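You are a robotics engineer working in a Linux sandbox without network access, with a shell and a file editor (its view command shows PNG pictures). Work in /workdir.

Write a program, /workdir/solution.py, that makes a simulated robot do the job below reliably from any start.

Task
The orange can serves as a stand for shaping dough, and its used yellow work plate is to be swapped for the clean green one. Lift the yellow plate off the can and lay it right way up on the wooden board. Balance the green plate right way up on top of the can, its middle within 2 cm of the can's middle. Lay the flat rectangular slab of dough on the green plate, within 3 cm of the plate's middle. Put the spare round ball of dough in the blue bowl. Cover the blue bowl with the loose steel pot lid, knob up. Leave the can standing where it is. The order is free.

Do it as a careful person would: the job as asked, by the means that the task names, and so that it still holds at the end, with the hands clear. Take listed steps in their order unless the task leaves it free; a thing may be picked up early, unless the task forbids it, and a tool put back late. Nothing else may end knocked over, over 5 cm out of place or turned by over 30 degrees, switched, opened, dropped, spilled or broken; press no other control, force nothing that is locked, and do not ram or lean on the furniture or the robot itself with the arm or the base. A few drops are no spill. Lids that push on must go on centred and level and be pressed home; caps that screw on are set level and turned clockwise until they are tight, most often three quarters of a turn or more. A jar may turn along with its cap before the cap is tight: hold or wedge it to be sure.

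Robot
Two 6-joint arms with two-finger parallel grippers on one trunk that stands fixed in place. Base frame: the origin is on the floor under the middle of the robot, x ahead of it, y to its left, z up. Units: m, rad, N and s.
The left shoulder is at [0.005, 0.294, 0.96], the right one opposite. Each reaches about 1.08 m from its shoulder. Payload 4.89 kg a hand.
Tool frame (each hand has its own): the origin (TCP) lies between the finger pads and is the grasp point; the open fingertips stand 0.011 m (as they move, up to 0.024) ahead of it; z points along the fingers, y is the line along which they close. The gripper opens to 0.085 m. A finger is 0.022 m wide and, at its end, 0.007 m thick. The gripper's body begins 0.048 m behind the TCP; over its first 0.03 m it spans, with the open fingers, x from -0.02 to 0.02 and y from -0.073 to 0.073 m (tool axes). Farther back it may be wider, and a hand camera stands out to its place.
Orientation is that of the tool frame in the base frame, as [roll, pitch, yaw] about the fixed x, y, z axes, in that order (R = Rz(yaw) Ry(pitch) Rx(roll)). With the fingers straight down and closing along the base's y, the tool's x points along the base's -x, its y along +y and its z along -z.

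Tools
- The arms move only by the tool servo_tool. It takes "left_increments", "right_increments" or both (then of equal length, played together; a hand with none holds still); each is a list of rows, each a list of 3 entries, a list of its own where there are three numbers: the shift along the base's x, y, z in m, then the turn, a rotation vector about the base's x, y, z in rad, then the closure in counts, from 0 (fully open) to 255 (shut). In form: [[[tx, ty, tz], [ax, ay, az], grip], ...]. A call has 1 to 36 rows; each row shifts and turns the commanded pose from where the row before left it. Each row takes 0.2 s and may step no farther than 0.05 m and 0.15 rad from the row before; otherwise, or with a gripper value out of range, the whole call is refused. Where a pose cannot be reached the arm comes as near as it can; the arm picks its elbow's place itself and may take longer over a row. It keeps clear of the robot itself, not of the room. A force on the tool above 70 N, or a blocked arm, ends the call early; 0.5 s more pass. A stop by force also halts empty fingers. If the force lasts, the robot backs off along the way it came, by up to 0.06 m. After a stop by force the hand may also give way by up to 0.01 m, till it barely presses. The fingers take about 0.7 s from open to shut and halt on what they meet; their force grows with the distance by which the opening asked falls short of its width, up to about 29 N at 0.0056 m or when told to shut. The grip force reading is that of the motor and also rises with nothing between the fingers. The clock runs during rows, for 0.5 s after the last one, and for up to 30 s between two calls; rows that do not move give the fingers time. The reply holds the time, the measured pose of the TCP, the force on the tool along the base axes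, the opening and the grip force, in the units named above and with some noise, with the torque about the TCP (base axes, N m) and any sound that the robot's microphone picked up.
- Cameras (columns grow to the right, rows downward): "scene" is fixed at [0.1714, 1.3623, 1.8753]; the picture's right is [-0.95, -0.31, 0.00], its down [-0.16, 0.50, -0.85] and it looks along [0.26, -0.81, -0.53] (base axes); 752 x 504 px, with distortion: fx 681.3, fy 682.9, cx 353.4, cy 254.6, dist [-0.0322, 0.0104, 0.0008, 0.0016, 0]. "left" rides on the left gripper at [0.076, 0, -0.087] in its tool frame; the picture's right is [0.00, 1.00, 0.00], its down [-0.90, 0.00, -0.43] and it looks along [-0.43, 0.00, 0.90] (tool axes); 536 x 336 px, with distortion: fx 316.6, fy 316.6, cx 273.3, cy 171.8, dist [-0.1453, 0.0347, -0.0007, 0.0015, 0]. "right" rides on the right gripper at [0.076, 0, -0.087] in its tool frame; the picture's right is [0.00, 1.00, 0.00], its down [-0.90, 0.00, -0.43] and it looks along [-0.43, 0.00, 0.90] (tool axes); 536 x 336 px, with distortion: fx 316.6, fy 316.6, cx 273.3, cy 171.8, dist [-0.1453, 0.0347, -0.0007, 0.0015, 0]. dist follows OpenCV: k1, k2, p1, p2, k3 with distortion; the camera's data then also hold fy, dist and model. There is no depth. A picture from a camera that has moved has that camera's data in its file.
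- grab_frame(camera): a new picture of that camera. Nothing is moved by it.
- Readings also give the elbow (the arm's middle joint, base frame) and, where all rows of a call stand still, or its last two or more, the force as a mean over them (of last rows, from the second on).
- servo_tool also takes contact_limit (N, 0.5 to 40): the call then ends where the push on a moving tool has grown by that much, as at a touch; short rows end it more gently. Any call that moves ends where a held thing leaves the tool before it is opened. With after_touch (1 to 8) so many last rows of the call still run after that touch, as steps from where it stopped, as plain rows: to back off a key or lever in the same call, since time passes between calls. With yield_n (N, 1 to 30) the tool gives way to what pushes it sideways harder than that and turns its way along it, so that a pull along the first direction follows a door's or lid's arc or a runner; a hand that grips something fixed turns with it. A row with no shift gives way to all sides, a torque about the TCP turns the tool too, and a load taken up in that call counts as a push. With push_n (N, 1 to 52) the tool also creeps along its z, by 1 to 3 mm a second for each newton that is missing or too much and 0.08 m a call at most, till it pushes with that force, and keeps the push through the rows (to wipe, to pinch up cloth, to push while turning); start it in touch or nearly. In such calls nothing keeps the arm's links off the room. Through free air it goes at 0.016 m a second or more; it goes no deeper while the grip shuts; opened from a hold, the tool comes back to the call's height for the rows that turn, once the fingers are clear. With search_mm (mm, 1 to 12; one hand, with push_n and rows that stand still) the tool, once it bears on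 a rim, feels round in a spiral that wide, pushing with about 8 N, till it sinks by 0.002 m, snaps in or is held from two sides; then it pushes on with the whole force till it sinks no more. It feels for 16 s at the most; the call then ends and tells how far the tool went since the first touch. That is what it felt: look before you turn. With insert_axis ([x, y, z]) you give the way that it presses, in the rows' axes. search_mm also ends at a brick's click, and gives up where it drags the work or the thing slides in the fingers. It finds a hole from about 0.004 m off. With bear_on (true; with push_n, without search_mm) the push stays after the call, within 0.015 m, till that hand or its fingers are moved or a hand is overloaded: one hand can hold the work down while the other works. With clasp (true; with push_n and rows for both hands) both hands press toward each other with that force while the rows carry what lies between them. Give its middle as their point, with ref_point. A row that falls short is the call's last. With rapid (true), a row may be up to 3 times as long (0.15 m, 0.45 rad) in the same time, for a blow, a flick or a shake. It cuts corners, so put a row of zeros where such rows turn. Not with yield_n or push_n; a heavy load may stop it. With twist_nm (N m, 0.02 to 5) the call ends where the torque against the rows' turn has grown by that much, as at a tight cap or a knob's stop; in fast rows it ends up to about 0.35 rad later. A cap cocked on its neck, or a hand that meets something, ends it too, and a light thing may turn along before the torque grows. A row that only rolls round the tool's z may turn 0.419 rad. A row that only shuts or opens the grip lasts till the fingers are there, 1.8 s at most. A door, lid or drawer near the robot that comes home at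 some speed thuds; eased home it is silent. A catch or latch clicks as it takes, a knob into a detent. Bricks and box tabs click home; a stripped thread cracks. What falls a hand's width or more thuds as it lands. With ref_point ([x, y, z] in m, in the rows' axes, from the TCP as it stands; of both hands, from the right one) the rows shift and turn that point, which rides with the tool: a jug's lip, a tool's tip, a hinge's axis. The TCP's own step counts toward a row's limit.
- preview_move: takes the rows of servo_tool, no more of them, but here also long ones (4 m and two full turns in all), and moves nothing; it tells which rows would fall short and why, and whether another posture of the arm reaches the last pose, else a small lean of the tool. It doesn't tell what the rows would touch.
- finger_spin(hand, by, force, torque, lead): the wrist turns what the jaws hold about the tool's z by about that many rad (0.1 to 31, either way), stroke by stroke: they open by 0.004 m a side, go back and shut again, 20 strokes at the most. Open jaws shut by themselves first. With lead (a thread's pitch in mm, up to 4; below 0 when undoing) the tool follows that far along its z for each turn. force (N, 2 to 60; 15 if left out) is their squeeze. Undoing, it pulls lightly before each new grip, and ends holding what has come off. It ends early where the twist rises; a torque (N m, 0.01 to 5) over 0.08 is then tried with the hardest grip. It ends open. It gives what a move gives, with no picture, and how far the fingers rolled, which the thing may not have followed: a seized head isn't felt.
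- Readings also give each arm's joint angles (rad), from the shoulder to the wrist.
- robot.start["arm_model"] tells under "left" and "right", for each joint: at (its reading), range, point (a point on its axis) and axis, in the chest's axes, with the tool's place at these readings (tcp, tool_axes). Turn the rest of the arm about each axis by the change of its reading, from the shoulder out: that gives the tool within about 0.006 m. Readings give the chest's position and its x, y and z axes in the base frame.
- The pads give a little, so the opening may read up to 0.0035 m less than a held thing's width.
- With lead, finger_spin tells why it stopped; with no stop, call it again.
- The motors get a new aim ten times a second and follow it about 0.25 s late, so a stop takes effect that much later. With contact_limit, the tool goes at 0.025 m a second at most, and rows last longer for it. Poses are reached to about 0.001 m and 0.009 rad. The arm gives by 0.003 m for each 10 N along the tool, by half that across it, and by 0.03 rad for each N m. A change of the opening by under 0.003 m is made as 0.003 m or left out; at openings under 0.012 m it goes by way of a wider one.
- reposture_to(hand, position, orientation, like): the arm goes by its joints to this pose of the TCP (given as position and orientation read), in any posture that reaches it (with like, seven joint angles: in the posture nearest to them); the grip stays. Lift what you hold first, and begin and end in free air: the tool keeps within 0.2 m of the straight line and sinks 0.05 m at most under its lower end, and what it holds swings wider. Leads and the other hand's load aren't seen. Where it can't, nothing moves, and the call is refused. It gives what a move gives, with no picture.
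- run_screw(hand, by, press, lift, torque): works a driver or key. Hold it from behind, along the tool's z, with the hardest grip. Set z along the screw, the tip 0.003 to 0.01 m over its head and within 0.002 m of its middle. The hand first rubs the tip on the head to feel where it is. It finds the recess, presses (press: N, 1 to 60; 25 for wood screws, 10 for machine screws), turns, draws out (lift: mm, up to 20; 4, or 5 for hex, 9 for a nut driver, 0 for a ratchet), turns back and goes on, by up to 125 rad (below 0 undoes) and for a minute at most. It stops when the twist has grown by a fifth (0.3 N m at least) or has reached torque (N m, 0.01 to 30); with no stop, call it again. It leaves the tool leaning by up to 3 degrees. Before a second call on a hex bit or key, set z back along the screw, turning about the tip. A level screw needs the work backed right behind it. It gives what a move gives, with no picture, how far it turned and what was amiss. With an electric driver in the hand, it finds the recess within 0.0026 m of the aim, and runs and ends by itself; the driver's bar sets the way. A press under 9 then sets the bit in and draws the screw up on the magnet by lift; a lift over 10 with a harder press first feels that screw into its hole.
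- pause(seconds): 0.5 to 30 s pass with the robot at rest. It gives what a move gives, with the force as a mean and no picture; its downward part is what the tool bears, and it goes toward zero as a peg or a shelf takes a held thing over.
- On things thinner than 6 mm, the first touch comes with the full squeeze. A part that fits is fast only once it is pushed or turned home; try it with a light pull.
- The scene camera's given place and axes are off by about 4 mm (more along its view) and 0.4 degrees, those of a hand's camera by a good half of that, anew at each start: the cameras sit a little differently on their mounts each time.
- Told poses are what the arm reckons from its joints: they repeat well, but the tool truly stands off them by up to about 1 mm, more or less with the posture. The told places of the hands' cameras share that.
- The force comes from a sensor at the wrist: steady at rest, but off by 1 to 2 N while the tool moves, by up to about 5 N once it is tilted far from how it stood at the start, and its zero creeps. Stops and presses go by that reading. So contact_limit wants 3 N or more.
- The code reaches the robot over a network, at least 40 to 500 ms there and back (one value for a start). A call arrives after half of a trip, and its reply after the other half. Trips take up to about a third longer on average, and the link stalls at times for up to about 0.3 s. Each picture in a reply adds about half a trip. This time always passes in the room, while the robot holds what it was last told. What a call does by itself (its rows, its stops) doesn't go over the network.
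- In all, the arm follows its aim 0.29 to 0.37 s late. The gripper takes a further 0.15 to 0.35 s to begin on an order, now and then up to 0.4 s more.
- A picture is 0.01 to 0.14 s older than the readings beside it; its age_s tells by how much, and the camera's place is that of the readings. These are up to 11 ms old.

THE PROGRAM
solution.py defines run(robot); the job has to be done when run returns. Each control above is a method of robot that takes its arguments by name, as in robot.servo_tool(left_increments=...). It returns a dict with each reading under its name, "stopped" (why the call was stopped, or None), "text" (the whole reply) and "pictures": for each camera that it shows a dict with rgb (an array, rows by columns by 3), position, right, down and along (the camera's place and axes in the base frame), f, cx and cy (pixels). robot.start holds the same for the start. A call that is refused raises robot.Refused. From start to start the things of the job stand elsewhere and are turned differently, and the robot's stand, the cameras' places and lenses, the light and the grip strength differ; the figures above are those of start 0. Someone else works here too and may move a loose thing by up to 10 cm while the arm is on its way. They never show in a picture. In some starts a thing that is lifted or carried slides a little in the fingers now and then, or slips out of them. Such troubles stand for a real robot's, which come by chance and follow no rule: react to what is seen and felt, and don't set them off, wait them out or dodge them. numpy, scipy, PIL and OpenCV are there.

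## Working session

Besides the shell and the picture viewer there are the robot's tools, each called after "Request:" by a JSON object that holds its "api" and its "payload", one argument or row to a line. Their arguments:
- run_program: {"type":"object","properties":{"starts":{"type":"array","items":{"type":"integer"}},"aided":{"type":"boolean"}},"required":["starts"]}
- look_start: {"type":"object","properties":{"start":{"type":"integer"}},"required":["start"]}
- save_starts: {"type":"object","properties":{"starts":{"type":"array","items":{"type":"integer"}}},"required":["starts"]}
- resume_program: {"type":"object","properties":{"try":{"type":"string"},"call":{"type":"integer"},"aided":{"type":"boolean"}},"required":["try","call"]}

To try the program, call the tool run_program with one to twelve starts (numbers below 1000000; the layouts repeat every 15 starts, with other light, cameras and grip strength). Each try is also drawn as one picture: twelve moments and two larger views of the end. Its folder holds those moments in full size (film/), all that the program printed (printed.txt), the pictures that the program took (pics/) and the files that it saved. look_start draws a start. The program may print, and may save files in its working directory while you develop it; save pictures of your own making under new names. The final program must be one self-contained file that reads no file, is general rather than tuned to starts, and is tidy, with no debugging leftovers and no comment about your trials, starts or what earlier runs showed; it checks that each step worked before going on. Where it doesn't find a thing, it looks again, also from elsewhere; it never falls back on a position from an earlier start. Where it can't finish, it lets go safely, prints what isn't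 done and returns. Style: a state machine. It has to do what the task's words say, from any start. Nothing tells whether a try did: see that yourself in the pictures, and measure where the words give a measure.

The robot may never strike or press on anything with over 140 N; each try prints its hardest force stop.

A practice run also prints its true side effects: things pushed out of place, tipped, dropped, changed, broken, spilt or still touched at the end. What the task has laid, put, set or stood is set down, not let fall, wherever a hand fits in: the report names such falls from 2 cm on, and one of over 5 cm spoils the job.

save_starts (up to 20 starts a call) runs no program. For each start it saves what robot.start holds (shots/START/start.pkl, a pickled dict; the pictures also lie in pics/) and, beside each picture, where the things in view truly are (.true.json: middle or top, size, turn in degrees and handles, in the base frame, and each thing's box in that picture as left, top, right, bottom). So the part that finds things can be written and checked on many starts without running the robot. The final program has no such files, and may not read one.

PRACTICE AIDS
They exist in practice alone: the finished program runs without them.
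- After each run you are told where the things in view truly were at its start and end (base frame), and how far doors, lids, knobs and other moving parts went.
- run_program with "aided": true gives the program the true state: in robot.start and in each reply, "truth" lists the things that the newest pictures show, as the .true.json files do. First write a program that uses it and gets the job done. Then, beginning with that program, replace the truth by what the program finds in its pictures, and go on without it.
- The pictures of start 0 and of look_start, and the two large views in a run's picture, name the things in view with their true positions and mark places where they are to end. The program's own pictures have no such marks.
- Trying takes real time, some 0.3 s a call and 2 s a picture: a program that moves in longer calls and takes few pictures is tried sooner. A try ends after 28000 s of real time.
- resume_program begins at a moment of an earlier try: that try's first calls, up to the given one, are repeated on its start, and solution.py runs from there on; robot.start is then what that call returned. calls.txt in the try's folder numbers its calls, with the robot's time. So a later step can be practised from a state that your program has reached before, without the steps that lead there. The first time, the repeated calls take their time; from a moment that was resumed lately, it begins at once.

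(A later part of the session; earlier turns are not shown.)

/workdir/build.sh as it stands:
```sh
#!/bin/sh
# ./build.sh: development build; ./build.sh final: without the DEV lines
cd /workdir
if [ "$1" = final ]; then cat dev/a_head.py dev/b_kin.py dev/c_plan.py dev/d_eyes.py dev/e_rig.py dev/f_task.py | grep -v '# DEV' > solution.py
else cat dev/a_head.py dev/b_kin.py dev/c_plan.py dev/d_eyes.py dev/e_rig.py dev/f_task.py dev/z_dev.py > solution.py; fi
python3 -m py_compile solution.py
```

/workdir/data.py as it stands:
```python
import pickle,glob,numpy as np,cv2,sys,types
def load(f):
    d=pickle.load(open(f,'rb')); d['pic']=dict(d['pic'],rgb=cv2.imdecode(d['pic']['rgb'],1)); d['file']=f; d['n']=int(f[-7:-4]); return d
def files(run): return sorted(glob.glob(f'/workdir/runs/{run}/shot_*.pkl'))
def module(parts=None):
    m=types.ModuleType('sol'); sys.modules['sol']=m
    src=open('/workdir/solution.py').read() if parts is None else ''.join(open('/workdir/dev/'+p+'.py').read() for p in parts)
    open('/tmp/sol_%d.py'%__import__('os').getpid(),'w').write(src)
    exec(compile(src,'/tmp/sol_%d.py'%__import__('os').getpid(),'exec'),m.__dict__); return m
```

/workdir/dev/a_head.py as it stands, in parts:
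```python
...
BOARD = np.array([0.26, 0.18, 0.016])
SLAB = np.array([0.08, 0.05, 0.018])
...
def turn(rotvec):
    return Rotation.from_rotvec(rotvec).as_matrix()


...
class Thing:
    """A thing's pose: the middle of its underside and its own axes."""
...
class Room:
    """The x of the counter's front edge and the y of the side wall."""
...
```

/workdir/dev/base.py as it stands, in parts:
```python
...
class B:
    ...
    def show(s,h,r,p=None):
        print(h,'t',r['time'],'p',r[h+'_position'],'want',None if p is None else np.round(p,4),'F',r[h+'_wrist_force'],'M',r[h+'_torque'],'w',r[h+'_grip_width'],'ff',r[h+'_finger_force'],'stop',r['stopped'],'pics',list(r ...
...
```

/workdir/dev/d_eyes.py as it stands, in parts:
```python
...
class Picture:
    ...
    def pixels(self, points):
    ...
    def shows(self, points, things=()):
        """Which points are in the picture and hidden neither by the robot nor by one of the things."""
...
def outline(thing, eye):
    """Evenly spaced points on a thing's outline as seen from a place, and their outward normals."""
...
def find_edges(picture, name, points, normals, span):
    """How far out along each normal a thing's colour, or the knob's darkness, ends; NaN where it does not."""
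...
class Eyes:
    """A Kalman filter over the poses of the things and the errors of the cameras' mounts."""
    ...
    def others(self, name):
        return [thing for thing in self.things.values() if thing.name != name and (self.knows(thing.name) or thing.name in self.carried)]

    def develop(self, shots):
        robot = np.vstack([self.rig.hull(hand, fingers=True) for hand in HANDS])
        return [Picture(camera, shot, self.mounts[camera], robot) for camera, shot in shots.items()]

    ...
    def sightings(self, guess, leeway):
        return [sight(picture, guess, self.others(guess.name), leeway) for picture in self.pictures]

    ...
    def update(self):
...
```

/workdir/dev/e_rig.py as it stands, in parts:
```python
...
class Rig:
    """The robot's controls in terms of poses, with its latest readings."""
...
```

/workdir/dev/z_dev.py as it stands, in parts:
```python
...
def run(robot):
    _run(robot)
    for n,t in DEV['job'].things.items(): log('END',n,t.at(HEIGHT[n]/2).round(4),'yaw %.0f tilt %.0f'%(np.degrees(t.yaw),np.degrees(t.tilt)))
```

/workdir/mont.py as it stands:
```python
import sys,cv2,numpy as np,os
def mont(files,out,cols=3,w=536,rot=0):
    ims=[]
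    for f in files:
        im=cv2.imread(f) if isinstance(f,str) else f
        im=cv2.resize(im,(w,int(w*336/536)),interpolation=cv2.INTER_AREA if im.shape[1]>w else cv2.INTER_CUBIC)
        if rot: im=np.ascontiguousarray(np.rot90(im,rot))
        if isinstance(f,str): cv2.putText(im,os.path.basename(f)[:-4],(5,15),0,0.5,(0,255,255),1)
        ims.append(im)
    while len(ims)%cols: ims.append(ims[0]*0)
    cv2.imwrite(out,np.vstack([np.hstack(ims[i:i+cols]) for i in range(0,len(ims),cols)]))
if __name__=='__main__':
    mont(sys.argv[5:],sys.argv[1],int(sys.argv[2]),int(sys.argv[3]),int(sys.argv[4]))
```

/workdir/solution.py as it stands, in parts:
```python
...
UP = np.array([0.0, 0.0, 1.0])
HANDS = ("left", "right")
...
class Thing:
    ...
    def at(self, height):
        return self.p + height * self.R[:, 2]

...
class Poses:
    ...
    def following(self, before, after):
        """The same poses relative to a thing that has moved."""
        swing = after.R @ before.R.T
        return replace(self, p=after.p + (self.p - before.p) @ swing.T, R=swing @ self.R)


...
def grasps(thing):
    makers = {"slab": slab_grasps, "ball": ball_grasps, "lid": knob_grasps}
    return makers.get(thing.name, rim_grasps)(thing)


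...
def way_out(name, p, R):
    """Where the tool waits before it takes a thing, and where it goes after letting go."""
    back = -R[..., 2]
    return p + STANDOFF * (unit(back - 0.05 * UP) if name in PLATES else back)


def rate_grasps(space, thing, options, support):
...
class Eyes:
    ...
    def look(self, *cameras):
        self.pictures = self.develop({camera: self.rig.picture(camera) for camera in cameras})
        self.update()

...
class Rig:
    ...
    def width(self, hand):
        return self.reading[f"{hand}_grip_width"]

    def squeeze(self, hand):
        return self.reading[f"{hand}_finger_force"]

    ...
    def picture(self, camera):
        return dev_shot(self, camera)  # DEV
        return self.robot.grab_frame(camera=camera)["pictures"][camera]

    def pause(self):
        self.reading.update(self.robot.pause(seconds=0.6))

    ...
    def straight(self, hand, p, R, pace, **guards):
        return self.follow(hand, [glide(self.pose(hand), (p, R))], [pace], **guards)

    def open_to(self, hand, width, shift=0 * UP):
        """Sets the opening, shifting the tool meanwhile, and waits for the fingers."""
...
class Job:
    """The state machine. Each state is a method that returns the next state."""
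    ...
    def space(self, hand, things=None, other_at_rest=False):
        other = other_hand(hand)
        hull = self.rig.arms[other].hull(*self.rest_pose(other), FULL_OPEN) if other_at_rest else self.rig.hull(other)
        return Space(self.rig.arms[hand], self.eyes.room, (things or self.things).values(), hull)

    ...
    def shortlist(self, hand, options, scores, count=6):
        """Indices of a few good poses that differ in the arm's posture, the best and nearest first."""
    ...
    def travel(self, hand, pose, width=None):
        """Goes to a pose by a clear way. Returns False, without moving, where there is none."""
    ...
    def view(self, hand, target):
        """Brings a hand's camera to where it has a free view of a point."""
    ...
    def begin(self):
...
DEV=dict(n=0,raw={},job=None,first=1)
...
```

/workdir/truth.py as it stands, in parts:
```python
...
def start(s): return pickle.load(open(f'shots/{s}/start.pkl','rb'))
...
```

```bash
cd /workdir && cat runs/011_start12/printed.txt | cut -c1-200; echo; cat runs/012_start12/printed.txt | cut -c1-200; for d in runs/008* runs/009* runs/010*; do echo $d; cut -c1-200 $d/printed.txt | head -20; done
cat > show.py <<'E'
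"""python3 show.py out cols width run:n,n,n ... : raw pictures of dev runs"""
import sys,cv2,numpy as np
from data import load
from mont import mont
ims=[]
for a in sys.argv[4:]:
    run,ns=a.split(':')
    for n in ns.split(','):
        d=load(f'/workdir/runs/{run}/shot_{int(n):03d}.pkl'); im=np.ascontiguousarray(d['pic']['rgb'][...,::-1])
        cv2.putText(im,f"{run[4:]}:{n} {d['cam']}",(5,15),0,0.5,(0,255,255),1); ims.append(im)
mont(ims,sys.argv[1],int(sys.argv[2]),int(sys.argv[3]))
E
python3 show.py view/a.png 3 500 013_start2:107,109,111,108,110,112
```

```text
rel 1 lean 0 ask 47.0 48.6/3.6 49.3/4.4 48.6/3.8 48.6/3.7 48.6/3.7 48.6/3.7 48.6/3.7 d [ 0.  0. -1.] tilt 13
rel 21 lean 0 ask 47.0 47.9/2.7 47.9/1.4 47.3/0.1! 47.3/0.0 48.3/2.3 47.3/0.1 47.3/0.3 d [ -3.   2. -15.] tilt 13
rel 41 lean 0 ask 47.0 48.6/2.9 47.6/2.0 56.7/0.1! 47.3/0.0! 47.6/1.8 47.3/0.1 47.6/1.8 d [ -1.   1. -15.] tilt 5
rel 64 lean 0 ask 47.0 48.6/3.0 48.6/2.4 47.3/0.0! 47.3/0.0 47.3/0.3 47.3/0.1 47.3/0.5 d [ -1.   1. -15.] tilt 13
rel 76 lean 0 ask 47.0 49.3/3.6 49.3/3.9 48.6/3.1 48.6/2.9 48.6/2.5 48.6/2.8 48.6/3.0 d [ 4. -2. -1.] tilt 10
rel 97 lean 0 ask 47.0 49.7/4.6 49.7/4.7 49.3/2.7 49.3/3.1 49.3/3.4 49.3/3.1 49.3/3.5 d [ 2.  0. -1.] tilt 11
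rel 116 lean 0 ask 47.0 49.3/3.8 49.3/3.9 48.6/2.7 48.6/2.8 48.6/2.9 48.6/2.8! 48.6/2.7 d [ 1.  0. -5.] tilt 13
rel 138 lean 0 ask 47.0 49.3/3.6 49.3/3.2 48.6/2.6 48.6/2.2 48.6/2.4 48.6/2.2 48.6/2.7 d [ 1.  0. -1.] tilt 10
rel 158 lean 0 ask 47.0 48.6/4.4 48.6/3.8 48.6/2.9 48.6/2.2 48.6/3.4 48.6/2.9 48.6/2.9 d [ 0.  1. -2.] tilt 10
rel 178 lean 14 ask 45.0 47.6/5.6 47.6/5.7 47.3/4.8 47.3/4.7 47.3/4.9 47.3/5.0 47.3/4.9 d [ 1. -1. -2.] tilt 10
rel 28 lean 14 ask 45.0 46.9/3.5 45.8/5.4 47.3/0.0! 45.8/0.0 36.4/3.0 45.1/0.0 45.5/0.5 d [  1.   2. -16.] tilt 10
rel 62 lean 22 ask 45.0 46.9/4.0 46.9/4.1 46.5/1.9! 45.1/0.1 45.1/0.6 45.1/0.0 45.5/1.1 d [  4.   5. -15.] tilt 5
rel 87 lean 10 ask 45.0 47.6/4.9 47.6/4.9 47.3/4.0 47.3/4.5 47.3/4.8 47.3/4.4 47.3/4.8 d [ 3. -2.  0.] tilt 9
rel 119 lean 7 ask 45.0 46.9/5.5 46.9/5.2 46.9/4.3 46.9/4.2 46.9/4.5 46.9/4.3 46.9/4.1 d [ 1.  0. -2.] tilt 9
rel 150 lean 10 ask 45.0 46.9/4.2 46.9/3.4 46.9/4.0 46.9/3.7 46.9/3.7 46.9/3.3 46.9/3.1 d [ 1.  1. -1.] tilt 9

rel 41 lean 7 ask 47.0 48.3/3.3 47.9/3.1 47.9/2.2 47.9/1.8 47.9/1.9 47.9/1.7 47.9/1.5 d [ 1. -1. -1.] tilt 13
rel 19 lean 0 ask 47.0 47.6/3.3 47.6/1.9 47.6/1.6 47.6/1.8 47.6/1.8 47.6/1.8 47.6/2.0 d [ 2. -1.  0.] tilt 14
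rel 62 lean 0 ask 47.0 48.6/3.6 48.6/2.9 48.3/2.1 48.3/1.8 48.3/2.3 48.3/2.4 48.3/2.0 d [ 3.  0. -1.] tilt 13
rel 41 lean 0 ask 47.0 47.9/3.1 47.9/2.7 47.9/2.2 47.9/1.6 47.9/2.1 47.9/2.1 47.9/2.1 d [ 2. -1. -1.] tilt 13
rel 179 lean 0 ask 47.0 49.3/3.7 57.0/0.0 48.6/3.6 48.6/3.3 48.6/3.2 48.6/3.9 48.6/3.4 d [ 1.  1. -2.] tilt 13
rel 99 lean 0 ask 47.0 49.3/4.1 49.3/4.0 48.6/3.5 48.6/3.4 48.6/3.4 48.6/3.4 48.6/4.0 d [ 0.  0. -2.] tilt 13
runs/008_start2
0.053 52.8/0.4 52.8/0.5 52.8/0.9 lift 52.8/0.3 z0.917 52.8/0.0
0.0515 49.6/1.3 49.9/1.5 49.9/0.7 lift 52.5/0.1! z0.917 52.5/0.1
0.05 49.9/1.6 49.9/1.3 49.9/1.1 lift 49.6/0.0! z0.917 49.9/2.2
0.0485 44.5/17.5 48.6/1.3 48.6/1.2 lift 48.6/1.5! z0.918 48.6/1.4
0.047 47.7/1.6 47.7/2.2 47.7/1.8 lift 46.7/0.4! z0.918 48.0/4.5
runs/009_start14
0.053 53.1/1.6 53.6/0.8 53.6/1.8 lift 53.1/1.7! z0.918 53.1/1.4
0.0515 52.5/2.0 52.5/2.5 52.5/2.2 lift 51.2/0.4! z0.917 51.5/1.2
0.05 49.9/1.4 49.9/1.0 49.9/0.8 lift 49.6/0.0! z0.917 49.9/0.9
0.0485 48.8/0.0 48.8/0.0 48.8/0.0 lift 48.8/0.0 z0.917 48.8/0.1
0.047 46.7/0.0 46.7/0.1 46.7/0.1 lift 46.7/0.0 z0.917 46.7/0.3
runs/010_start14
['stopped', 'text', 'every row is in reach', 'truth', 'pictures']
65.6:85.1/0.1 67.3:49.3/3.8 73.1:49.6/3.2 75.2:49.3/2.9 z0.928 76.7:49.3/2.7 77.9:49.3/2.9 79.1:49.3/3.1 80.3:49.3/3.0 81.6:49.3/3.2 82.8:49.3/2.2 [0.858, -0.127, 0.928]14
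every row is in reach
```

View /workdir/view/a.png

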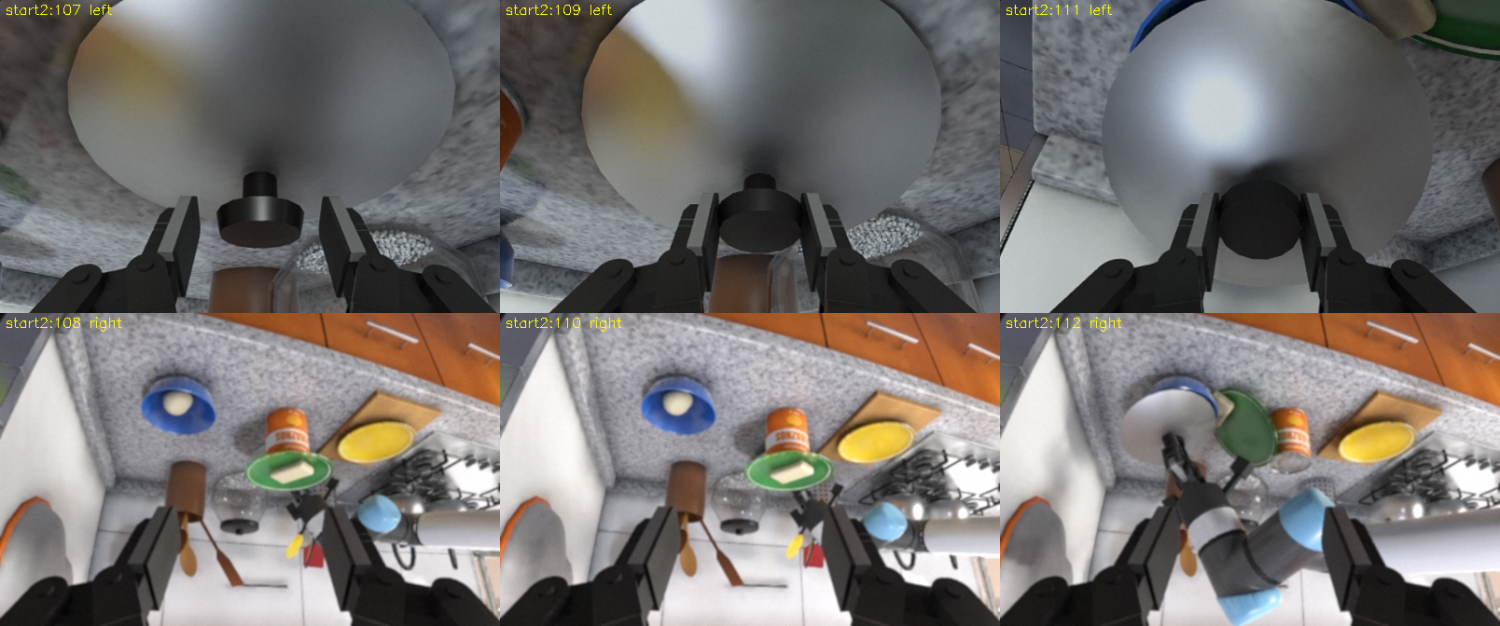

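```bash
cd /workdir && cat > t1.py <<'E'
from data import *
import glob,os
from scipy.spatial.transform import Rotation
for run in sorted(glob.glob('runs/00[47]*')):
    run=os.path.basename(run); o=[]
    for f in files(run):
        d=pickle.load(open(f,'rb')); t=d['truth'].get('lid')
        if not t or d['cam']=='scene': continue
        r=d['reading']; h=d['cam']
        if 0.03<r[h+'_grip_width']<0.041 and r[h+'_finger_force']>10:
            R=Rotation.from_euler('xyz',r[h+'_orientation']).as_matrix()
            o.append('lean %.0f tilt %s z %.3f'%(np.degrees(np.arcsin(R[2,0])),t['tilt'],t['centre'][2]))
    print(run,o)
E
python3 t1.py; python3 - <<'E'
import cv2,numpy as np,sys
sys.path.insert(0,'/workdir')
from data import load
from mont import mont
ims=[]
for n in (107,109,111):
    im=load(f'/workdir/runs/013_start2/shot_{n}.pkl')['pic']['rgb'][130:300,180:380,::-1].astype(float)
    ims.append(cv2.resize((255*(im/255)**0.55).astype('u1'),None,fx=2.5,fy=2.5,interpolation=cv2.INTER_CUBIC))
mont(ims,'/workdir/view/a.png',3,500)
E
```

```text
004_start0 ['lean 7 tilt 0 z 0.941', 'lean 7 tilt 1 z 1.003']
004_start1 []
004_start3 ['lean 15 tilt 0 z 0.940', 'lean 15 tilt 1 z 1.004']
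007_start10 ['lean 7 tilt 0 z 0.940', 'lean 7 tilt 0 z 1.009']
007_start11 ['lean 8 tilt 0 z 0.941', 'lean 7 tilt 0 z 1.008']
007_start12 ['lean 7 tilt 0 z 0.940', 'lean 7 tilt 0 z 1.009']
007_start13 ['lean 8 tilt 0 z 0.940', 'lean 8 tilt 5 z 1.006']
007_start14 ['lean 30 tilt 0 z 0.941', 'lean 30 tilt 0 z 1.008']
007_start2 ['lean 30 tilt 0 z 0.940', 'lean 30 tilt 0 z 1.010']
007_start4 ['lean 7 tilt 0 z 0.941', 'lean 8 tilt 1 z 1.008']
007_start5 ['lean 8 tilt 0 z 0.940', 'lean 7 tilt 1 z 1.009']
007_start6 ['lean -30 tilt 0 z 0.940', 'lean -30 tilt 0 z 1.008']
007_start7 ['lean 30 tilt 0 z 0.940', 'lean 30 tilt 4 z 1.006']
007_start8 ['lean 30 tilt 0 z 0.940', 'lean 30 tilt 1 z 1.008']
007_start9 ['lean 7 tilt 0 z 0.941', 'lean 8 tilt 0 z 1.008']
```

View /workdir/view/a.png

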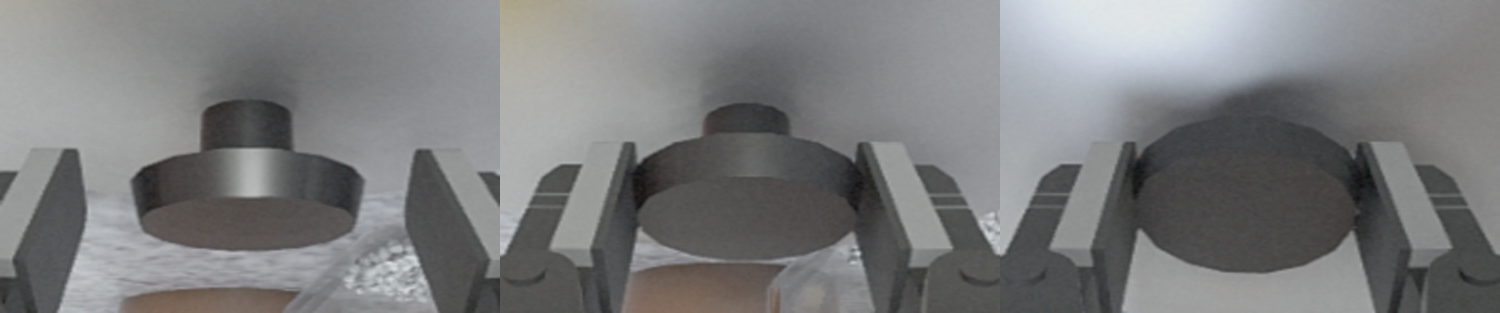

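```bash
cd /workdir && cat > t1.py <<'E'
from data import *
import glob,os
for run in ('004_start0','013_start0','013_start2'):
    last={}
    for f in files(run):
        d=pickle.load(open(f,'rb'))
        for n in ('ball',):
            t=d['truth'].get(n)
            if not t: continue
            k={a:b for a,b in t.items() if a not in('at','box','boxes','name')}
            key=(tuple(np.round(t['size'],3)),t['tilt'],round(t['yaw']/5))
            if last.get(n)!=key: print(run,f[-7:-4],str(k)[:230])
            last[n]=key
E
python3 t1.py | head -40; python3 - <<'E'
import json,glob
for s in range(15):
    for f in glob.glob(f'/workdir/shots/{s}/pics/*scene*.true.json'):
        d=json.load(open(f)); d=d if isinstance(d,list) else d.get('things',d)
        print(s,[(t['name'][6:],t['yaw'],t['size']) for t in d if 'dough' in t['name']])
E
```

```text
004_start0 001 {'centre': [0.807, -0.077, 0.917], 'size': [0.058, 0.058, 0.035], 'yaw': -91.0, 'tilt': 13, 'foot_top_z': [0.89, 0.943]}
004_start0 082 {'centre': [0.804, -0.079, 0.919], 'size': [0.058, 0.058, 0.035], 'yaw': -105.0, 'tilt': 21, 'foot_top_z': [0.888, 0.95]}
004_start0 083 {'centre': [0.804, -0.079, 0.919], 'size': [0.058, 0.058, 0.035], 'yaw': -105.0, 'tilt': 22, 'foot_top_z': [0.888, 0.95]}
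004_start0 084 {'centre': [0.804, -0.084, 0.916], 'size': [0.058, 0.058, 0.035], 'yaw': -106.0, 'tilt': 10, 'foot_top_z': [0.892, 0.941]}
004_start0 090 {'centre': [0.804, -0.086, 0.919], 'size': [0.058, 0.058, 0.035], 'yaw': -109.0, 'tilt': 22, 'foot_top_z': [0.887, 0.951]}
004_start0 092 {'centre': [0.808, -0.107, 0.91], 'size': [0.058, 0.058, 0.035], 'yaw': -132.0, 'tilt': 68, 'foot_top_z': [0.867, 0.953]}
004_start0 098 {'centre': [0.81, -0.106, 0.923], 'size': [0.058, 0.058, 0.035], 'yaw': -138.0, 'tilt': 67, 'foot_top_z': [0.88, 0.966]}
004_start0 099 {'centre': [0.602, -0.199, 0.943], 'size': [0.058, 0.058, 0.035], 'yaw': -168.0, 'tilt': 74, 'foot_top_z': [0.899, 0.986]}
004_start0 101 {'centre': [0.609, -0.198, 0.915], 'size': [0.058, 0.058, 0.035], 'yaw': -163.0, 'tilt': 57, 'foot_top_z': [0.878, 0.952]}
013_start0 001 {'centre': [0.807, -0.077, 0.917], 'size': [0.058, 0.058, 0.035], 'yaw': -91.0, 'tilt': 13, 'foot_top_z': [0.89, 0.943]}
013_start0 064 {'centre': [0.809, -0.08, 0.927], 'size': [0.058, 0.058, 0.035], 'yaw': -97.0, 'tilt': 19, 'foot_top_z': [0.898, 0.957]}
013_start0 067 {'centre': [0.599, -0.21, 0.923], 'size': [0.058, 0.058, 0.035], 'yaw': -117.0, 'tilt': 13, 'foot_top_z': [0.896, 0.949]}
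013_start2 001 {'centre': [0.907, -0.127, 0.917], 'size': [0.058, 0.058, 0.035], 'yaw': -91.0, 'tilt': 13, 'foot_top_z': [0.89, 0.943]}
013_start2 081 {'centre': [0.908, -0.13, 0.934], 'size': [0.058, 0.058, 0.035], 'yaw': -92.0, 'tilt': 14, 'foot_top_z': [0.907, 0.961]}
013_start2 083 {'centre': [0.891, -0.138, 0.917], 'size': [0.058, 0.058, 0.035], 'yaw': -108.0, 'tilt': 13, 'foot_top_z': [0.89, 0.943]}
013_start2 097 {'centre': [0.713, -0.261, 0.955], 'size': [0.058, 0.058, 0.035], 'yaw': -110.0, 'tilt': 25, 'foot_top_z': [0.922, 0.988]}
013_start2 101 {'centre': [0.714, -0.257, 0.923], 'size': [0.058, 0.058, 0.035], 'yaw': -101.0, 'tilt': 13, 'foot_top_z': [0.896, 0.949]}
013_start2 111 {'centre': [0.712, -0.259, 0.929], 'size': [0.058, 0.058, 0.035], 'yaw': -101.0, 'tilt': 14, 'foot_top_z': [0.902, 0.956]}
013_start2 112 {'centre': [0.711, -0.257, 0.928], 'size': [0.058, 0.058, 0.035], 'yaw': -102.0, 'tilt': 20, 'foot_top_z': [0.898, 0.958]}
013_start2 113 {'centre': [0.709, -0.26, 0.923], 'size': [0.058, 0.058, 0.035], 'yaw': -105.0, 'tilt': 13, 'foot_top_z': [0.896, 0.949]}
0 [('slab', 95.0, [0.08, 0.05, 0.018]), ('ball', -91.0, [0.058, 0.058, 0.035])]
1 [('slab', -166.0, [0.08, 0.05, 0.018]), ('ball', -91.0, [0.058, 0.058, 0.035])]
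2 [('slab', -155.0, [0.08, 0.05, 0.018]), ('ball', -91.0, [0.058, 0.058, 0.035])]
3 [('slab', -8.0, [0.08, 0.05, 0.018]), ('ball', -91.0, [0.058, 0.058, 0.035])]
4 [('slab', -1.0, [0.08, 0.05, 0.018]), ('ball', -91.0, [0.058, 0.058, 0.035])]
5 [('slab', 81.0, [0.08, 0.05, 0.018]), ('ball', -91.0, [0.058, 0.058, 0.035])]
6 [('slab', 175.0, [0.08, 0.05, 0.018]), ('ball', -91.0, [0.058, 0.058, 0.035])]
7 [('slab', -92.0, [0.08, 0.05, 0.018]), ('ball', -91.0, [0.058, 0.058, 0.035])]
8 [('slab', 92.0, [0.08, 0.05, 0.018]), ('ball', -91.0, [0.058, 0.058, 0.035])]
9 [('slab', -1.0, [0.08, 0.05, 0.018]), ('ball', -91.0, [0.058, 0.058, 0.035])]
10 [('slab', -158.0, [0.08, 0.05, 0.018]), ('ball', -91.0, [0.058, 0.058, 0.035])]
11 [('slab', -97.0, [0.08, 0.05, 0.018]), ('ball', -91.0, [0.058, 0.058, 0.035])]
12 [('slab', 79.0, [0.08, 0.05, 0.018]), ('ball', -91.0, [0.058, 0.058, 0.035])]
13 [('slab', 20.0, [0.08, 0.05, 0.018]), ('ball', -91.0, [0.058, 0.058, 0.035])]
14 [('slab', 178.0, [0.08, 0.05, 0.018]), ('ball', -91.0, [0.058, 0.058, 0.035])]
```

```bash
cd /workdir && cat > dev/ex5.py <<'E'

import os
def run(robot):
    k=next(k for k in range(99) if not os.path.exists('/tmp/claim%d'%k) and not os.system('mkdir /tmp/claim%d 2>/dev/null'%k))
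    ang,bw,sw=TESTS[k%len(TESTS)]
    job=Job(robot); rig=job.rig; T=job.things; job.begin()
    for name,asks in (('ball',bw),('slab',sw)):
        h='left'
        job.view(h,T[name].at(0.02)); job.eyes.look(*HANDS)
        tell=lambda: '%.1f/%.1f'%(1000*rig.width(h),rig.squeeze(h))
        th=T[name]; o=grasps(th); sc=rate_grasps(job.space(h),th,o,'counter')
        rel=np.degrees(np.arctan2(o.R[:,1,1],o.R[:,0,1]))
        if name=='ball': sc[np.abs((rel-ang+90)%180-90)>5.1]=-np.inf
        for i in job.shortlist(h,o,sc):
            g=o[i]
            if job.travel(h,(way_out(name,g.p,g.R),g.R),float(g.width)): break
        else:
            print(ang,'none'); continue
        job.eyes.look(*HANDS); g=g.following(th,T[name]); th=T[name]
        rig.straight(h,way_out(name,g.p,g.R),g.R,0.01); rig.straight(h,g.p,g.R,0.01)
        out=['%s dir %d lean %d ask %s'%(name,rel[i]%180,np.degrees(np.arccos(-g.R[2,2])),asks)]
        for w in asks:
            s=rig.open_to(h,w/1000); rig.pause(); out.append(tell()+'!'*bool(s))
        out.append('|')
        for dz,pace in ((0.018,0.006),(0.06,0.024),(0.02,0.024),(0.06,0.024),(0.02,0.024),(0.06,0.024),(0.02,0.024)):
            s=rig.straight(h,g.p+dz*UP,g.R,pace); out.append(tell()+'!'*bool(s))
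        rig.picture(h); t=DEV['raw'][name]; out.append('z %.3f tilt %s'%(t['centre'][2],t['tilt']))
        rig.straight(h,g.p+0.001*UP,g.R,0.006); rig.open_to(h,float(g.width)); rig.straight(h,way_out(name,g.p,g.R),g.R,0.02); job.eyes.look(h)
        print(' '.join(out))
E
rm -rf /tmp/claim*; ./build.sh; cat dev/ex5.py >> solution.py; echo "TESTS=[(130,[44.5],[43]),(130,[42.5],[42]),(130,[40],[40.5]),(90,[44.5],[39]),(90,[42.5],[46,42.8]),(130,[46.3,43.2],[44.5,41.4])]" >> solution.py
```

```text
(no output)
```

Request:
{"api": "run_program", "payload": {
  "starts": [0,15,30,45,60,75],
  "aided": true
}}

```text
start 0: the program ran to its end; ended at 85 s after 49 calls; force stops 0; side effects: dough slab broken; picture: runs/014_start0/film.png
truly, at the start (base frame, m): fruit plate middle [0.63, 0.03, 1.026], turned -90.0 degrees; wooden board middle [0.561, 0.227, 0.908], turned -95.0 degrees; bread plate middle [0.6, -0.2, 0.964], turned -90.0 degrees; peach can middle [0.63, 0.03, 0.957], turned -90.0 degrees; dough slab middle [0.753, -0.23, 0.909], turned 95.0 degrees; dough ball middle [0.807, -0.077, 0.917], turned -91.0 degrees; soup bowl middle [0.6, -0.2, 0.931], turned -90.0 degrees; pot lid middle [0.795, 0.09, 0.922], turned -90.0 degrees; strainer middle [0.65, -0.373, 1.291], turned -90.0 degrees; silicone pot grip middle [0.4, -0.493, 1.051], turned -90.0 degrees; silicone pot grip middle [0.4, -0.576, 1.051], turned -90.0 degrees; microwave door middle [0.378, -0.636, 1.391], turned to 0.0 degrees (shut 0.0, open 100.0); tea strainer middle [0.82, -0.385, 1.279], turned -90.0 degrees; spatula middle [0.883, 0.236, 1.039], turned -126.0 degrees
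truly, at the end (base frame, m): fruit plate middle [0.63, 0.03, 1.026], turned -90.0 degrees; wooden board middle [0.561, 0.227, 0.908], turned -95.0 degrees; bread plate middle [0.6, -0.2, 0.964], turned -90.0 degrees; peach can middle [0.63, 0.03, 0.957], turned -90.0 degrees; dough slab middle [0.748, -0.22, 0.908], turned 88.0 degrees; dough ball middle [0.808, -0.08, 0.917], turned -89.0 degrees; soup bowl middle [0.6, -0.2, 0.931], turned -90.0 degrees; pot lid middle [0.795, 0.09, 0.922], turned -90.0 degrees; wooden spoon middle [0.897, -0.148, 1.05], turned -162.0 degrees; spoon crock middle [0.945, -0.15, 0.975], turned -90.0 degrees; wooden spatula middle [0.944, -0.086, 1.073], turned -154.0 degrees; utensil unit top drawer middle [0.694, -0.165, 0.719], slid to 0.0 (shut 0.0, open 0.43); wooden spoon middle [0.951, -0.223, 1.089], turned -147.0 degrees; salt jar middle [0.96, 0.015, 0.975], turned -90.0 degrees; wooden spoon middle [0.995, -0.145, 1.054], turned -153.0 degrees; salt jar lid middle [0.96, 0.015, 1.066], turned -90.0 degrees
truly, parts that move: microwave door turns from 0 (shut) to 100 (open) degrees: 0 at the start, 0 to 0 on the way, 0 at the end; oven function knob turns from 0 (shut) to 120 (open) degrees: 0 at the start, 0 to 0 on the way, 0 at the end; utensil unit top drawer slides from 0 (shut) to 430 (open) mm: 0 at the start, 0 to 0 on the way, 0 at the end
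ball dir 130 lean 14 ask [40] 41.6/6.4 | 41.6/5.8 41.6/5.8 41.6/5.7 41.6/5.9 41.6/6.0 41.6/5.3 41.6/5.9 z 0.936 tilt 15
slab dir 1 lean 30 ask [40.5] 42.1/6.5 | 41.6/5.8 42.1/2.8 40.8/0.0! 40.8/0.0 40.8/0.0 40.8/0.0 40.8/0.1 z 0.909 tilt 0

start 15: the program ran to its end; ended at 60 s after 31 calls; force stops 0; side effects: none; picture: runs/014_start15/film.png
truly, at the start (base frame, m): fruit plate middle [0.63, 0.03, 1.026], turned -90.0 degrees; wooden board middle [0.561, 0.227, 0.908], turned -95.0 degrees; bread plate middle [0.6, -0.2, 0.964], turned -90.0 degrees; peach can middle [0.63, 0.03, 0.957], turned -90.0 degrees; dough slab middle [0.753, -0.23, 0.909], turned 95.0 degrees; dough ball middle [0.807, -0.077, 0.917], turned -91.0 degrees; soup bowl middle [0.6, -0.2, 0.931], turned -90.0 degrees; pot lid middle [0.795, 0.09, 0.922], turned -90.0 degrees; silicone pot grip middle [0.4, -0.492, 1.051], turned -90.0 degrees; strainer middle [0.65, -0.373, 1.291], turned -90.0 degrees; spatula middle [0.883, 0.236, 1.039], turned -126.0 degrees; spatula middle [0.892, 0.296, 1.027], turned -141.0 degrees; microwave turntable middle [0.543, -0.645, 1.293], turned to 0.0 degrees (shut 0.0, open 90.0); microwave door middle [0.378, -0.636, 1.391], turned to 0.0 degrees (shut 0.0, open 100.0); serving spoon middle [0.936, 0.23, 1.023], turned -147.0 degrees; serving spoon middle [0.939, 0.311, 1.035], turned -156.0 degrees
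truly, at the end (base frame, m): fruit plate middle [0.63, 0.03, 1.026], turned -90.0 degrees; wooden board middle [0.561, 0.227, 0.908], turned -95.0 degrees; bread plate middle [0.6, -0.2, 0.964], turned -90.0 degrees; peach can middle [0.63, 0.03, 0.957], turned -90.0 degrees; dough slab middle [0.753, -0.23, 0.909], turned 95.0 degrees; dough ball middle [0.807, -0.078, 0.917], turned -91.0 degrees; soup bowl middle [0.6, -0.2, 0.931], turned -90.0 degrees; pot lid middle [0.795, 0.09, 0.922], turned -90.0 degrees; wooden spoon middle [0.897, -0.148, 1.05], turned -162.0 degrees; wooden spatula middle [0.944, -0.086, 1.073], turned -154.0 degrees; spoon crock middle [0.945, -0.15, 0.975], turned -90.0 degrees; wooden spoon middle [0.951, -0.223, 1.089], turned -147.0 degrees; wooden spoon middle [0.995, -0.145, 1.054], turned -153.0 degrees; salt jar lid middle [0.96, 0.015, 1.066], turned -90.0 degrees; salt jar middle [0.96, 0.015, 0.975], turned -90.0 degrees; strainer middle [0.65, -0.373, 1.291], turned -90.0 degrees
truly, parts that move: microwave turntable turns from 0 (shut) to 90 (open) degrees: 0 at the start, 0 to 0 on the way, 0 at the end; microwave door turns from 0 (shut) to 100 (open) degrees: 0 at the start, 0 to 0 on the way, 0 at the end; utensil unit top drawer slides from 0 (shut) to 430 (open) mm: 0 at the start, 0 to 0 on the way, 0 at the end
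ball dir 130 lean 14 ask [44.5] 45.9/4.2 | 45.5/2.8 45.5/3.1 45.5/3.5 45.5/3.3 45.5/3.1 45.5/2.8 45.5/2.9 z 0.936 tilt 15
130 none

start 30: the program ran to its end; ended at 84 s after 49 calls; force stops 0; side effects: dough ball broken; picture: runs/014_start30/film.png
truly, at the start (base frame, m): fruit plate middle [0.63, 0.03, 1.026], turned -90.0 degrees; wooden board middle [0.561, 0.227, 0.908], turned -95.0 degrees; bread plate middle [0.6, -0.2, 0.964], turned -90.0 degrees; peach can middle [0.63, 0.03, 0.957], turned -90.0 degrees; dough slab middle [0.753, -0.23, 0.909], turned 95.0 degrees; dough ball middle [0.807, -0.077, 0.917], turned -91.0 degrees; soup bowl middle [0.6, -0.2, 0.931], turned -90.0 degrees; pot lid middle [0.795, 0.09, 0.922], turned -90.0 degrees; strainer middle [0.65, -0.373, 1.291], turned -90.0 degrees; silicone pot grip middle [0.4, -0.493, 1.051], turned -90.0 degrees; silicone pot grip middle [0.4, -0.576, 1.051], turned -90.0 degrees; microwave door middle [0.378, -0.636, 1.391], turned to 0.0 degrees (shut 0.0, open 100.0); tea strainer middle [0.82, -0.385, 1.279], turned -90.0 degrees
truly, at the end (base frame, m): fruit plate middle [0.63, 0.03, 1.026], turned -90.0 degrees; wooden board middle [0.561, 0.227, 0.908], turned -95.0 degrees; bread plate middle [0.6, -0.2, 0.964], turned -90.0 degrees; peach can middle [0.63, 0.03, 0.957], turned -90.0 degrees; dough slab middle [0.752, -0.23, 0.909], turned 93.0 degrees; dough ball middle [0.814, -0.081, 0.913], turned -83.0 degrees; soup bowl middle [0.6, -0.2, 0.931], turned -90.0 degrees; pot lid middle [0.795, 0.09, 0.922], turned -90.0 degrees; wooden spoon middle [0.897, -0.148, 1.05], turned -162.0 degrees; spoon crock middle [0.945, -0.15, 0.975],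 turned -90.0 degrees; wooden spatula middle [0.944, -0.086, 1.073], turned -154.0 degrees; utensil unit top drawer middle [0.694, -0.165, 0.719], slid to 0.0 (shut 0.0, open 0.43); wooden spoon middle [0.951, -0.223, 1.089], turned -147.0 degrees; wooden spoon middle [0.995, -0.145, 1.054], turned -153.0 degrees; salt jar middle [0.96, 0.015, 0.975], turned -90.0 degrees; salt jar lid middle [0.96, 0.015, 1.066], turned -90.0 degrees
truly, parts that move: microwave door turns from 0 (shut) to 100 (open) degrees: 0 at the start, 0 to 0 on the way, 0 at the end; oven function knob turns from 0 (shut) to 120 (open) degrees: 0 at the start, 0 to 0 on the way, 0 at the end; utensil unit top drawer slides from 0 (shut) to 430 (open) mm: 0 at the start, 0 to 0 on the way, 0 at the end
ball dir 130 lean 14 ask [42.5] 44.5/5.0 | 52.4/0.1! 41.9/0.0 42.8/1.2 41.9/0.1 42.8/1.4 41.9/0.1 42.8/0.9 z 0.916 tilt 12
slab dir 1 lean 30 ask [42] 43.6/4.0 | 43.2/3.0 43.2/3.7 43.2/3.2 43.2/3.4 43.2/3.5 43.2/3.3 43.2/2.9 z 0.926 tilt 10

start 45: the program ran to its end; ended at 91 s after 54 calls; force stops 0; side effects: none; picture: runs/014_start45/film.png
truly, at the start (base frame, m): fruit plate middle [0.63, 0.03, 1.026], turned -90.0 degrees; wooden board middle [0.561, 0.227, 0.908], turned -95.0 degrees; bread plate middle [0.6, -0.2, 0.964], turned -90.0 degrees; peach can middle [0.63, 0.03, 0.957], turned -90.0 degrees; dough slab middle [0.753, -0.23, 0.909], turned 95.0 degrees; dough ball middle [0.807, -0.077, 0.917], turned -91.0 degrees; soup bowl middle [0.6, -0.2, 0.931], turned -90.0 degrees; pot lid middle [0.795, 0.09, 0.922], turned -90.0 degrees; strainer middle [0.65, -0.373, 1.291], turned -90.0 degrees; silicone pot grip middle [0.4, -0.493,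 1.051], turned -90.0 degrees; silicone pot grip middle [0.4, -0.576, 1.051], turned -90.0 degrees; tea strainer middle [0.82, -0.385, 1.279], turned -90.0 degrees
truly, at the end (base frame, m): fruit plate middle [0.63, 0.03, 1.026], turned -90.0 degrees; wooden board middle [0.561, 0.227, 0.908], turned -95.0 degrees; bread plate middle [0.6, -0.2, 0.964], turned -90.0 degrees; peach can middle [0.63, 0.03, 0.957], turned -90.0 degrees; dough slab middle [0.753, -0.231, 0.909], turned 94.0 degrees; dough ball middle [0.809, -0.079, 0.917], turned -89.0 degrees; soup bowl middle [0.6, -0.2, 0.931], turned -90.0 degrees; pot lid middle [0.795, 0.09, 0.922], turned -90.0 degrees; wooden spoon middle [0.897, -0.148, 1.05], turned -162.0 degrees; spoon crock middle [0.945, -0.15, 0.975], turned -90.0 degrees; wooden spatula middle [0.944, -0.086, 1.073], turned -154.0 degrees; utensil unit top drawer middle [0.694, -0.165, 0.719], slid to 0.0 (shut 0.0, open 0.43); wooden spoon middle [0.951, -0.223, 1.089], turned -147.0 degrees; wooden spoon middle [0.995, -0.145, 1.054], turned -153.0 degrees; salt jar middle [0.96, 0.015, 0.975], turned -90.0 degrees; salt jar lid middle [0.96, 0.015, 1.066], turned -90.0 degrees
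truly, parts that move: oven function knob turns from 0 (shut) to 120 (open) degrees: 0 at the start, 0 to 0 on the way, 0 at the end; utensil unit top drawer slides from 0 (shut) to 430 (open) mm: 0 at the start, 0 to 0 on the way, 0 at the end
ball dir 130 lean 14 ask [46.3, 43.2] 47.6/2.6 44.9/4.4! | 44.9/3.3 44.9/4.1 44.9/4.0 44.9/3.7 44.9/4.1 44.9/4.1 44.9/4.0 z 0.936 tilt 14
slab dir 1 lean 30 ask [44.5, 41.4] 45.6/3.0 43.2/4.5 | 43.2/4.1 43.2/4.2 43.2/4.8 43.2/4.4 43.2/4.4 43.2/4.6 43.2/4.7 z 0.928 tilt 0

start 60: the program ran to its end; ended at 90 s after 53 calls; force stops 0; side effects: none; picture: runs/014_start60/film.png
truly, at the start (base frame, m): fruit plate middle [0.63, 0.03, 1.026], turned -90.0 degrees; wooden board middle [0.561, 0.227, 0.908], turned -95.0 degrees; bread plate middle [0.6, -0.2, 0.964], turned -90.0 degrees; peach can middle [0.63, 0.03, 0.957], turned -90.0 degrees; dough slab middle [0.753, -0.23, 0.909], turned 95.0 degrees; dough ball middle [0.807, -0.077, 0.917], turned -91.0 degrees; soup bowl middle [0.6, -0.2, 0.931], turned -90.0 degrees; pot lid middle [0.795, 0.09, 0.922], turned -90.0 degrees; oven function knob middle [0.441, -0.527, 1.18], turned to 0.0 degrees (shut 0.0, open 120.0); strainer middle [0.65, -0.373, 1.291], turned -90.0 degrees; silicone pot grip middle [0.4, -0.492, 1.051], turned -90.0 degrees; silicone pot grip middle [0.4, -0.575, 1.051], turned -90.0 degrees; tea strainer middle [0.82, -0.384, 1.279], turned -90.0 degrees
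truly, at the end (base frame, m): fruit plate middle [0.63, 0.03, 1.026], turned -90.0 degrees; wooden board middle [0.561, 0.227, 0.908], turned -95.0 degrees; bread plate middle [0.6, -0.2, 0.964], turned -90.0 degrees; peach can middle [0.63, 0.03, 0.957], turned -90.0 degrees; dough slab middle [0.752, -0.231, 0.909], turned 93.0 degrees; dough ball middle [0.807, -0.077, 0.917], turned -92.0 degrees; soup bowl middle [0.6, -0.2, 0.931], turned -90.0 degrees; pot lid middle [0.795, 0.09, 0.922], turned -90.0 degrees; wooden spoon middle [0.897, -0.148, 1.05], turned -162.0 degrees; spoon crock middle [0.945, -0.15, 0.975], turned -90.0 degrees; wooden spatula middle [0.944, -0.086, 1.073], turned -154.0 degrees; utensil unit top drawer middle [0.694, -0.165, 0.719], slid to 0.0 (shut 0.0, open 0.43); wooden spoon middle [0.951, -0.223, 1.089], turned -147.0 degrees; wooden spoon middle [0.995, -0.145, 1.054], turned -153.0 degrees; salt jar middle [0.96, 0.015, 0.975], turned -90.0 degrees; salt jar lid middle [0.96, 0.015, 1.066], turned -90.0 degrees
truly, parts that move: oven function knob turns from 0 (shut) to 120 (open) degrees: 0 at the start, 0 to 0 on the way, 0 at the end; utensil unit top drawer slides from 0 (shut) to 430 (open) mm: 0 at the start, 0 to 0 on the way, 0 at the end
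ball dir 89 lean 15 ask [42.5] 46.0/6.5 | 46.0/6.6 46.0/6.8 46.0/7.1 46.0/6.5 46.0/6.7 46.0/5.9 46.0/6.6 z 0.935 tilt 14
slab dir 1 lean 30 ask [46, 42.8] 47.2/0.9 44.0/3.5 | 43.6/3.1 43.6/3.1 43.6/3.1 43.6/3.2 43.6/3.1 43.6/3.0 43.6/3.2 z 0.926 tilt 12

start 75: the program ran to its end; ended at 97 s after 51 calls; force stops 0; side effects: none; picture: runs/014_start75/film.png
truly, at the start (base frame, m): fruit plate middle [0.63, 0.03, 1.026], turned -90.0 degrees; wooden board middle [0.561, 0.227, 0.908], turned -95.0 degrees; bread plate middle [0.6, -0.2, 0.964], turned -90.0 degrees; peach can middle [0.63, 0.03, 0.957], turned -90.0 degrees; dough slab middle [0.753, -0.23, 0.909], turned 95.0 degrees; dough ball middle [0.807, -0.077, 0.917], turned -91.0 degrees; soup bowl middle [0.6, -0.2, 0.931], turned -90.0 degrees; pot lid middle [0.795, 0.09, 0.922], turned -90.0 degrees; strainer middle [0.65, -0.373, 1.291], turned -90.0 degrees; oven function knob middle [0.441, -0.528, 1.18], turned to 0.0 degrees (shut 0.0, open 120.0); silicone pot grip middle [0.4, -0.493, 1.051], turned -90.0 degrees; silicone pot grip middle [0.4, -0.576, 1.051], turned -90.0 degrees; tea strainer middle [0.82, -0.385, 1.279], turned -90.0 degrees; microwave door middle [0.378, -0.636, 1.391], turned to 0.0 degrees (shut 0.0, open 100.0)
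truly, at the end (base frame, m): fruit plate middle [0.63, 0.03, 1.026], turned -90.0 degrees; wooden board middle [0.561, 0.227, 0.908], turned -95.0 degrees; bread plate middle [0.6, -0.2, 0.964], turned -90.0 degrees; peach can middle [0.63, 0.03, 0.957], turned -90.0 degrees; dough slab middle [0.753, -0.23, 0.909], turned 93.0 degrees; dough ball middle [0.807, -0.076, 0.917], turned -92.0 degrees; soup bowl middle [0.6, -0.2, 0.931], turned -90.0 degrees; pot lid middle [0.795, 0.09, 0.922], turned -90.0 degrees; wooden spoon middle [0.897, -0.148, 1.05], turned -162.0 degrees; spoon crock middle [0.945, -0.15, 0.975], turned -90.0 degrees; wooden spatula middle [0.944, -0.086, 1.073], turned -154.0 degrees; utensil unit top drawer middle [0.694, -0.165, 0.719], slid to 0.0 (shut 0.0, open 0.43); wooden spoon middle [0.951, -0.223, 1.089], turned -147.0 degrees; wooden spoon middle [0.995, -0.145, 1.054], turned -153.0 degrees; salt jar middle [0.96, 0.015, 0.975], turned -90.0 degrees; salt jar lid middle [0.96, 0.015, 1.066], turned -90.0 degrees
truly, parts that move: oven function knob turns from 0 (shut) to 120 (open) degrees: 0 at the start, 0 to 0 on the way, 0 at the end; microwave door turns from 0 (shut) to 100 (open) degrees: 0 at the start, 0 to 0 on the way, 0 at the end; utensil unit top drawer slides from 0 (shut) to 430 (open) mm: 0 at the start, 0 to 0 on the way, 0 at the end
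ball dir 89 lean 15 ask [44.5] 46.7/7.3 | 46.7/7.3 46.7/7.1 46.7/6.8 46.7/6.9 46.7/6.8 46.7/7.3 46.7/6.9 z 0.935 tilt 14
slab dir 1 lean 30 ask [39] 41.6/8.1 | 41.6/7.9 41.6/7.5 41.6/7.8 41.6/7.7 41.3/7.8 41.6/7.9 41.3/8.1 z 0.929 tilt 1
```

```bash
cd /workdir && cat > st.py <<'E'
"""restore Eyes from a dev shot and redo the look.  python3 st.py out run:n:name[:cams] ..."""
import sys,pickle,numpy as np,cv2
from data import *
from mont import mont
S=module(['a_head','b_kin','c_plan','d_eyes','e_rig','f_task']); S.log=print
H={'yellow':S.PLATE_H,'green':S.PLATE_H,'can':S.CAN_H,'bowl':S.BOWL_H,'lid':S.LID_H,'board':S.BOARD[2],'slab':S.SLAB[2],'ball':S.BALL_H}
START=pickle.load(open('/workdir/shots/0/start.pkl','rb'))
class Robot:
    Refused=RuntimeError
    def __init__(s,st): s.start=st
def group(run,n):
    """the shots of the look that ends with shot n"""
    G=[load(f'/workdir/runs/{run}/shot_{n:03d}.pkl')]
    while n>1:
        n-=1; d=load(f'/workdir/runs/{run}/shot_{n:03d}.pkl')
        if d['reading']['time']!=G[0]['reading']['time'] or d['cam'] in [g['cam'] for g in G] or not np.array_equal(d['state']['cov'],G[0]['state']['cov']): break
        G.insert(0,d)
    return G
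def restore(run,n):
    G=group(run,n); d=G[-1]; st=d['state']
    rig=S.Rig(Robot(dict(START,**d['reading']))); e=S.Eyes.__new__(S.Eyes); e.rig=rig
    e.things={k:S.Thing(k,*v) for k,v in st['things'].items()}; e.carried={k:S.Thing(k,*v) for k,v in st['carried'].items()}
    e.doubted=set(st['doubted']); e.carrier=st['carrier']; e.mounts={k:v.copy() for k,v in st['mounts'].items()}; e.covariance=st['cov'].copy(); e.room=S.Room(*st['room']); e.seen=set(); e.unseen={}
    e.pictures=e.develop({g['cam']:g['pic'] for g in G})
    return e,d
def true(d,name):
    t=d['truth'][name]; return S.Thing(name,np.array(t['centre'])-H[name]/2*S.UP,S.turn(np.radians(t['yaw'])*S.UP))
def draw(pic,e,name,scale=1.25):
    im=np.ascontiguousarray(pic.shot['rgb'][...,::-1]); m=pic.maps[name]>0.5
    if name!='lid': im[m&~cv2.erode(m.astype('u1'),np.ones((3,3))).astype(bool)]=(255,0,255)
    im=cv2.resize(im,None,fx=scale,fy=scale)
    for t in e.things.values():
        P,n=S.outline(t,pic.eye); sh=pic.shows(P,e.others(t.name)); out=S.find_edges(pic,t.name,P,n,0.003)
        if t.name!=name: P,sh,out=P[::3],sh[::3],out[::3]
        for u,v,s,o in zip(*pic.pixels(P),sh,out):
            cv2.circle(im,(int((u+.5)*scale),int((v+.5)*scale)),1+(t.name==name),((0,255,0) if np.isfinite(o) else (0,0,255)) if s else (255,128,0),-1)
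    return im
if __name__=='__main__':
    ims=[]
    for a in sys.argv[2:]:
        run,n,name,cams=(a.split(':')+['lrs'])[:4]; e,d=restore(run,int(n)); e.update(); t=e.things.get(name)
        if t: print(a,'err',((t.at(H[name]/2)-d['truth'][name]['centre'])*1e3).round(1),'tilt %.0f'%np.degrees(t.tilt),d['truth'][name]['tilt'],'seen',name in e.seen,'doubted',e.doubted,[(s.picture.camera[0],round(s.matched,2),round(float(s.in_view),2)) for s in e.sightings(t,S.JITTER)])
        for pic in e.pictures:
            if pic.camera[0] in cams:
                im=draw(pic,e,name); cv2.putText(im,a[4:],(5,15),0,0.6,(0,255,255),2); ims.append(im)
    mont(ims,sys.argv[1],2,670)
E
python3 st.py view/a.png 013_start0:36:green:l 013_start2:34:slab:r 013_start2:34:slab:l 013_start2:58:slab:r
```

```text
013_start0:36:green:l err [-0.1 -0.3  0.5] tilt 0 0 seen False doubted {'green'} [('l', 0.0, 0.0), ('r', 0.17, 0.53)]
013_start2:34:slab:r err [ 2.6 -5.2 -4.1] tilt 2 6 seen True doubted set() [('l', 0.63, 0.78), ('r', 0.7, 0.75)]
013_start2:34:slab:l err [ 2.6 -5.2 -4.1] tilt 2 6 seen True doubted set() [('l', 0.63, 0.78), ('r', 0.7, 0.75)]
013_start2:58:slab:r err [ 5.2 -5.3 -4.9] tilt 2 0 seen True doubted set() [('l', 0.35, 0.53), ('r', 0.75, 0.75)]
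```

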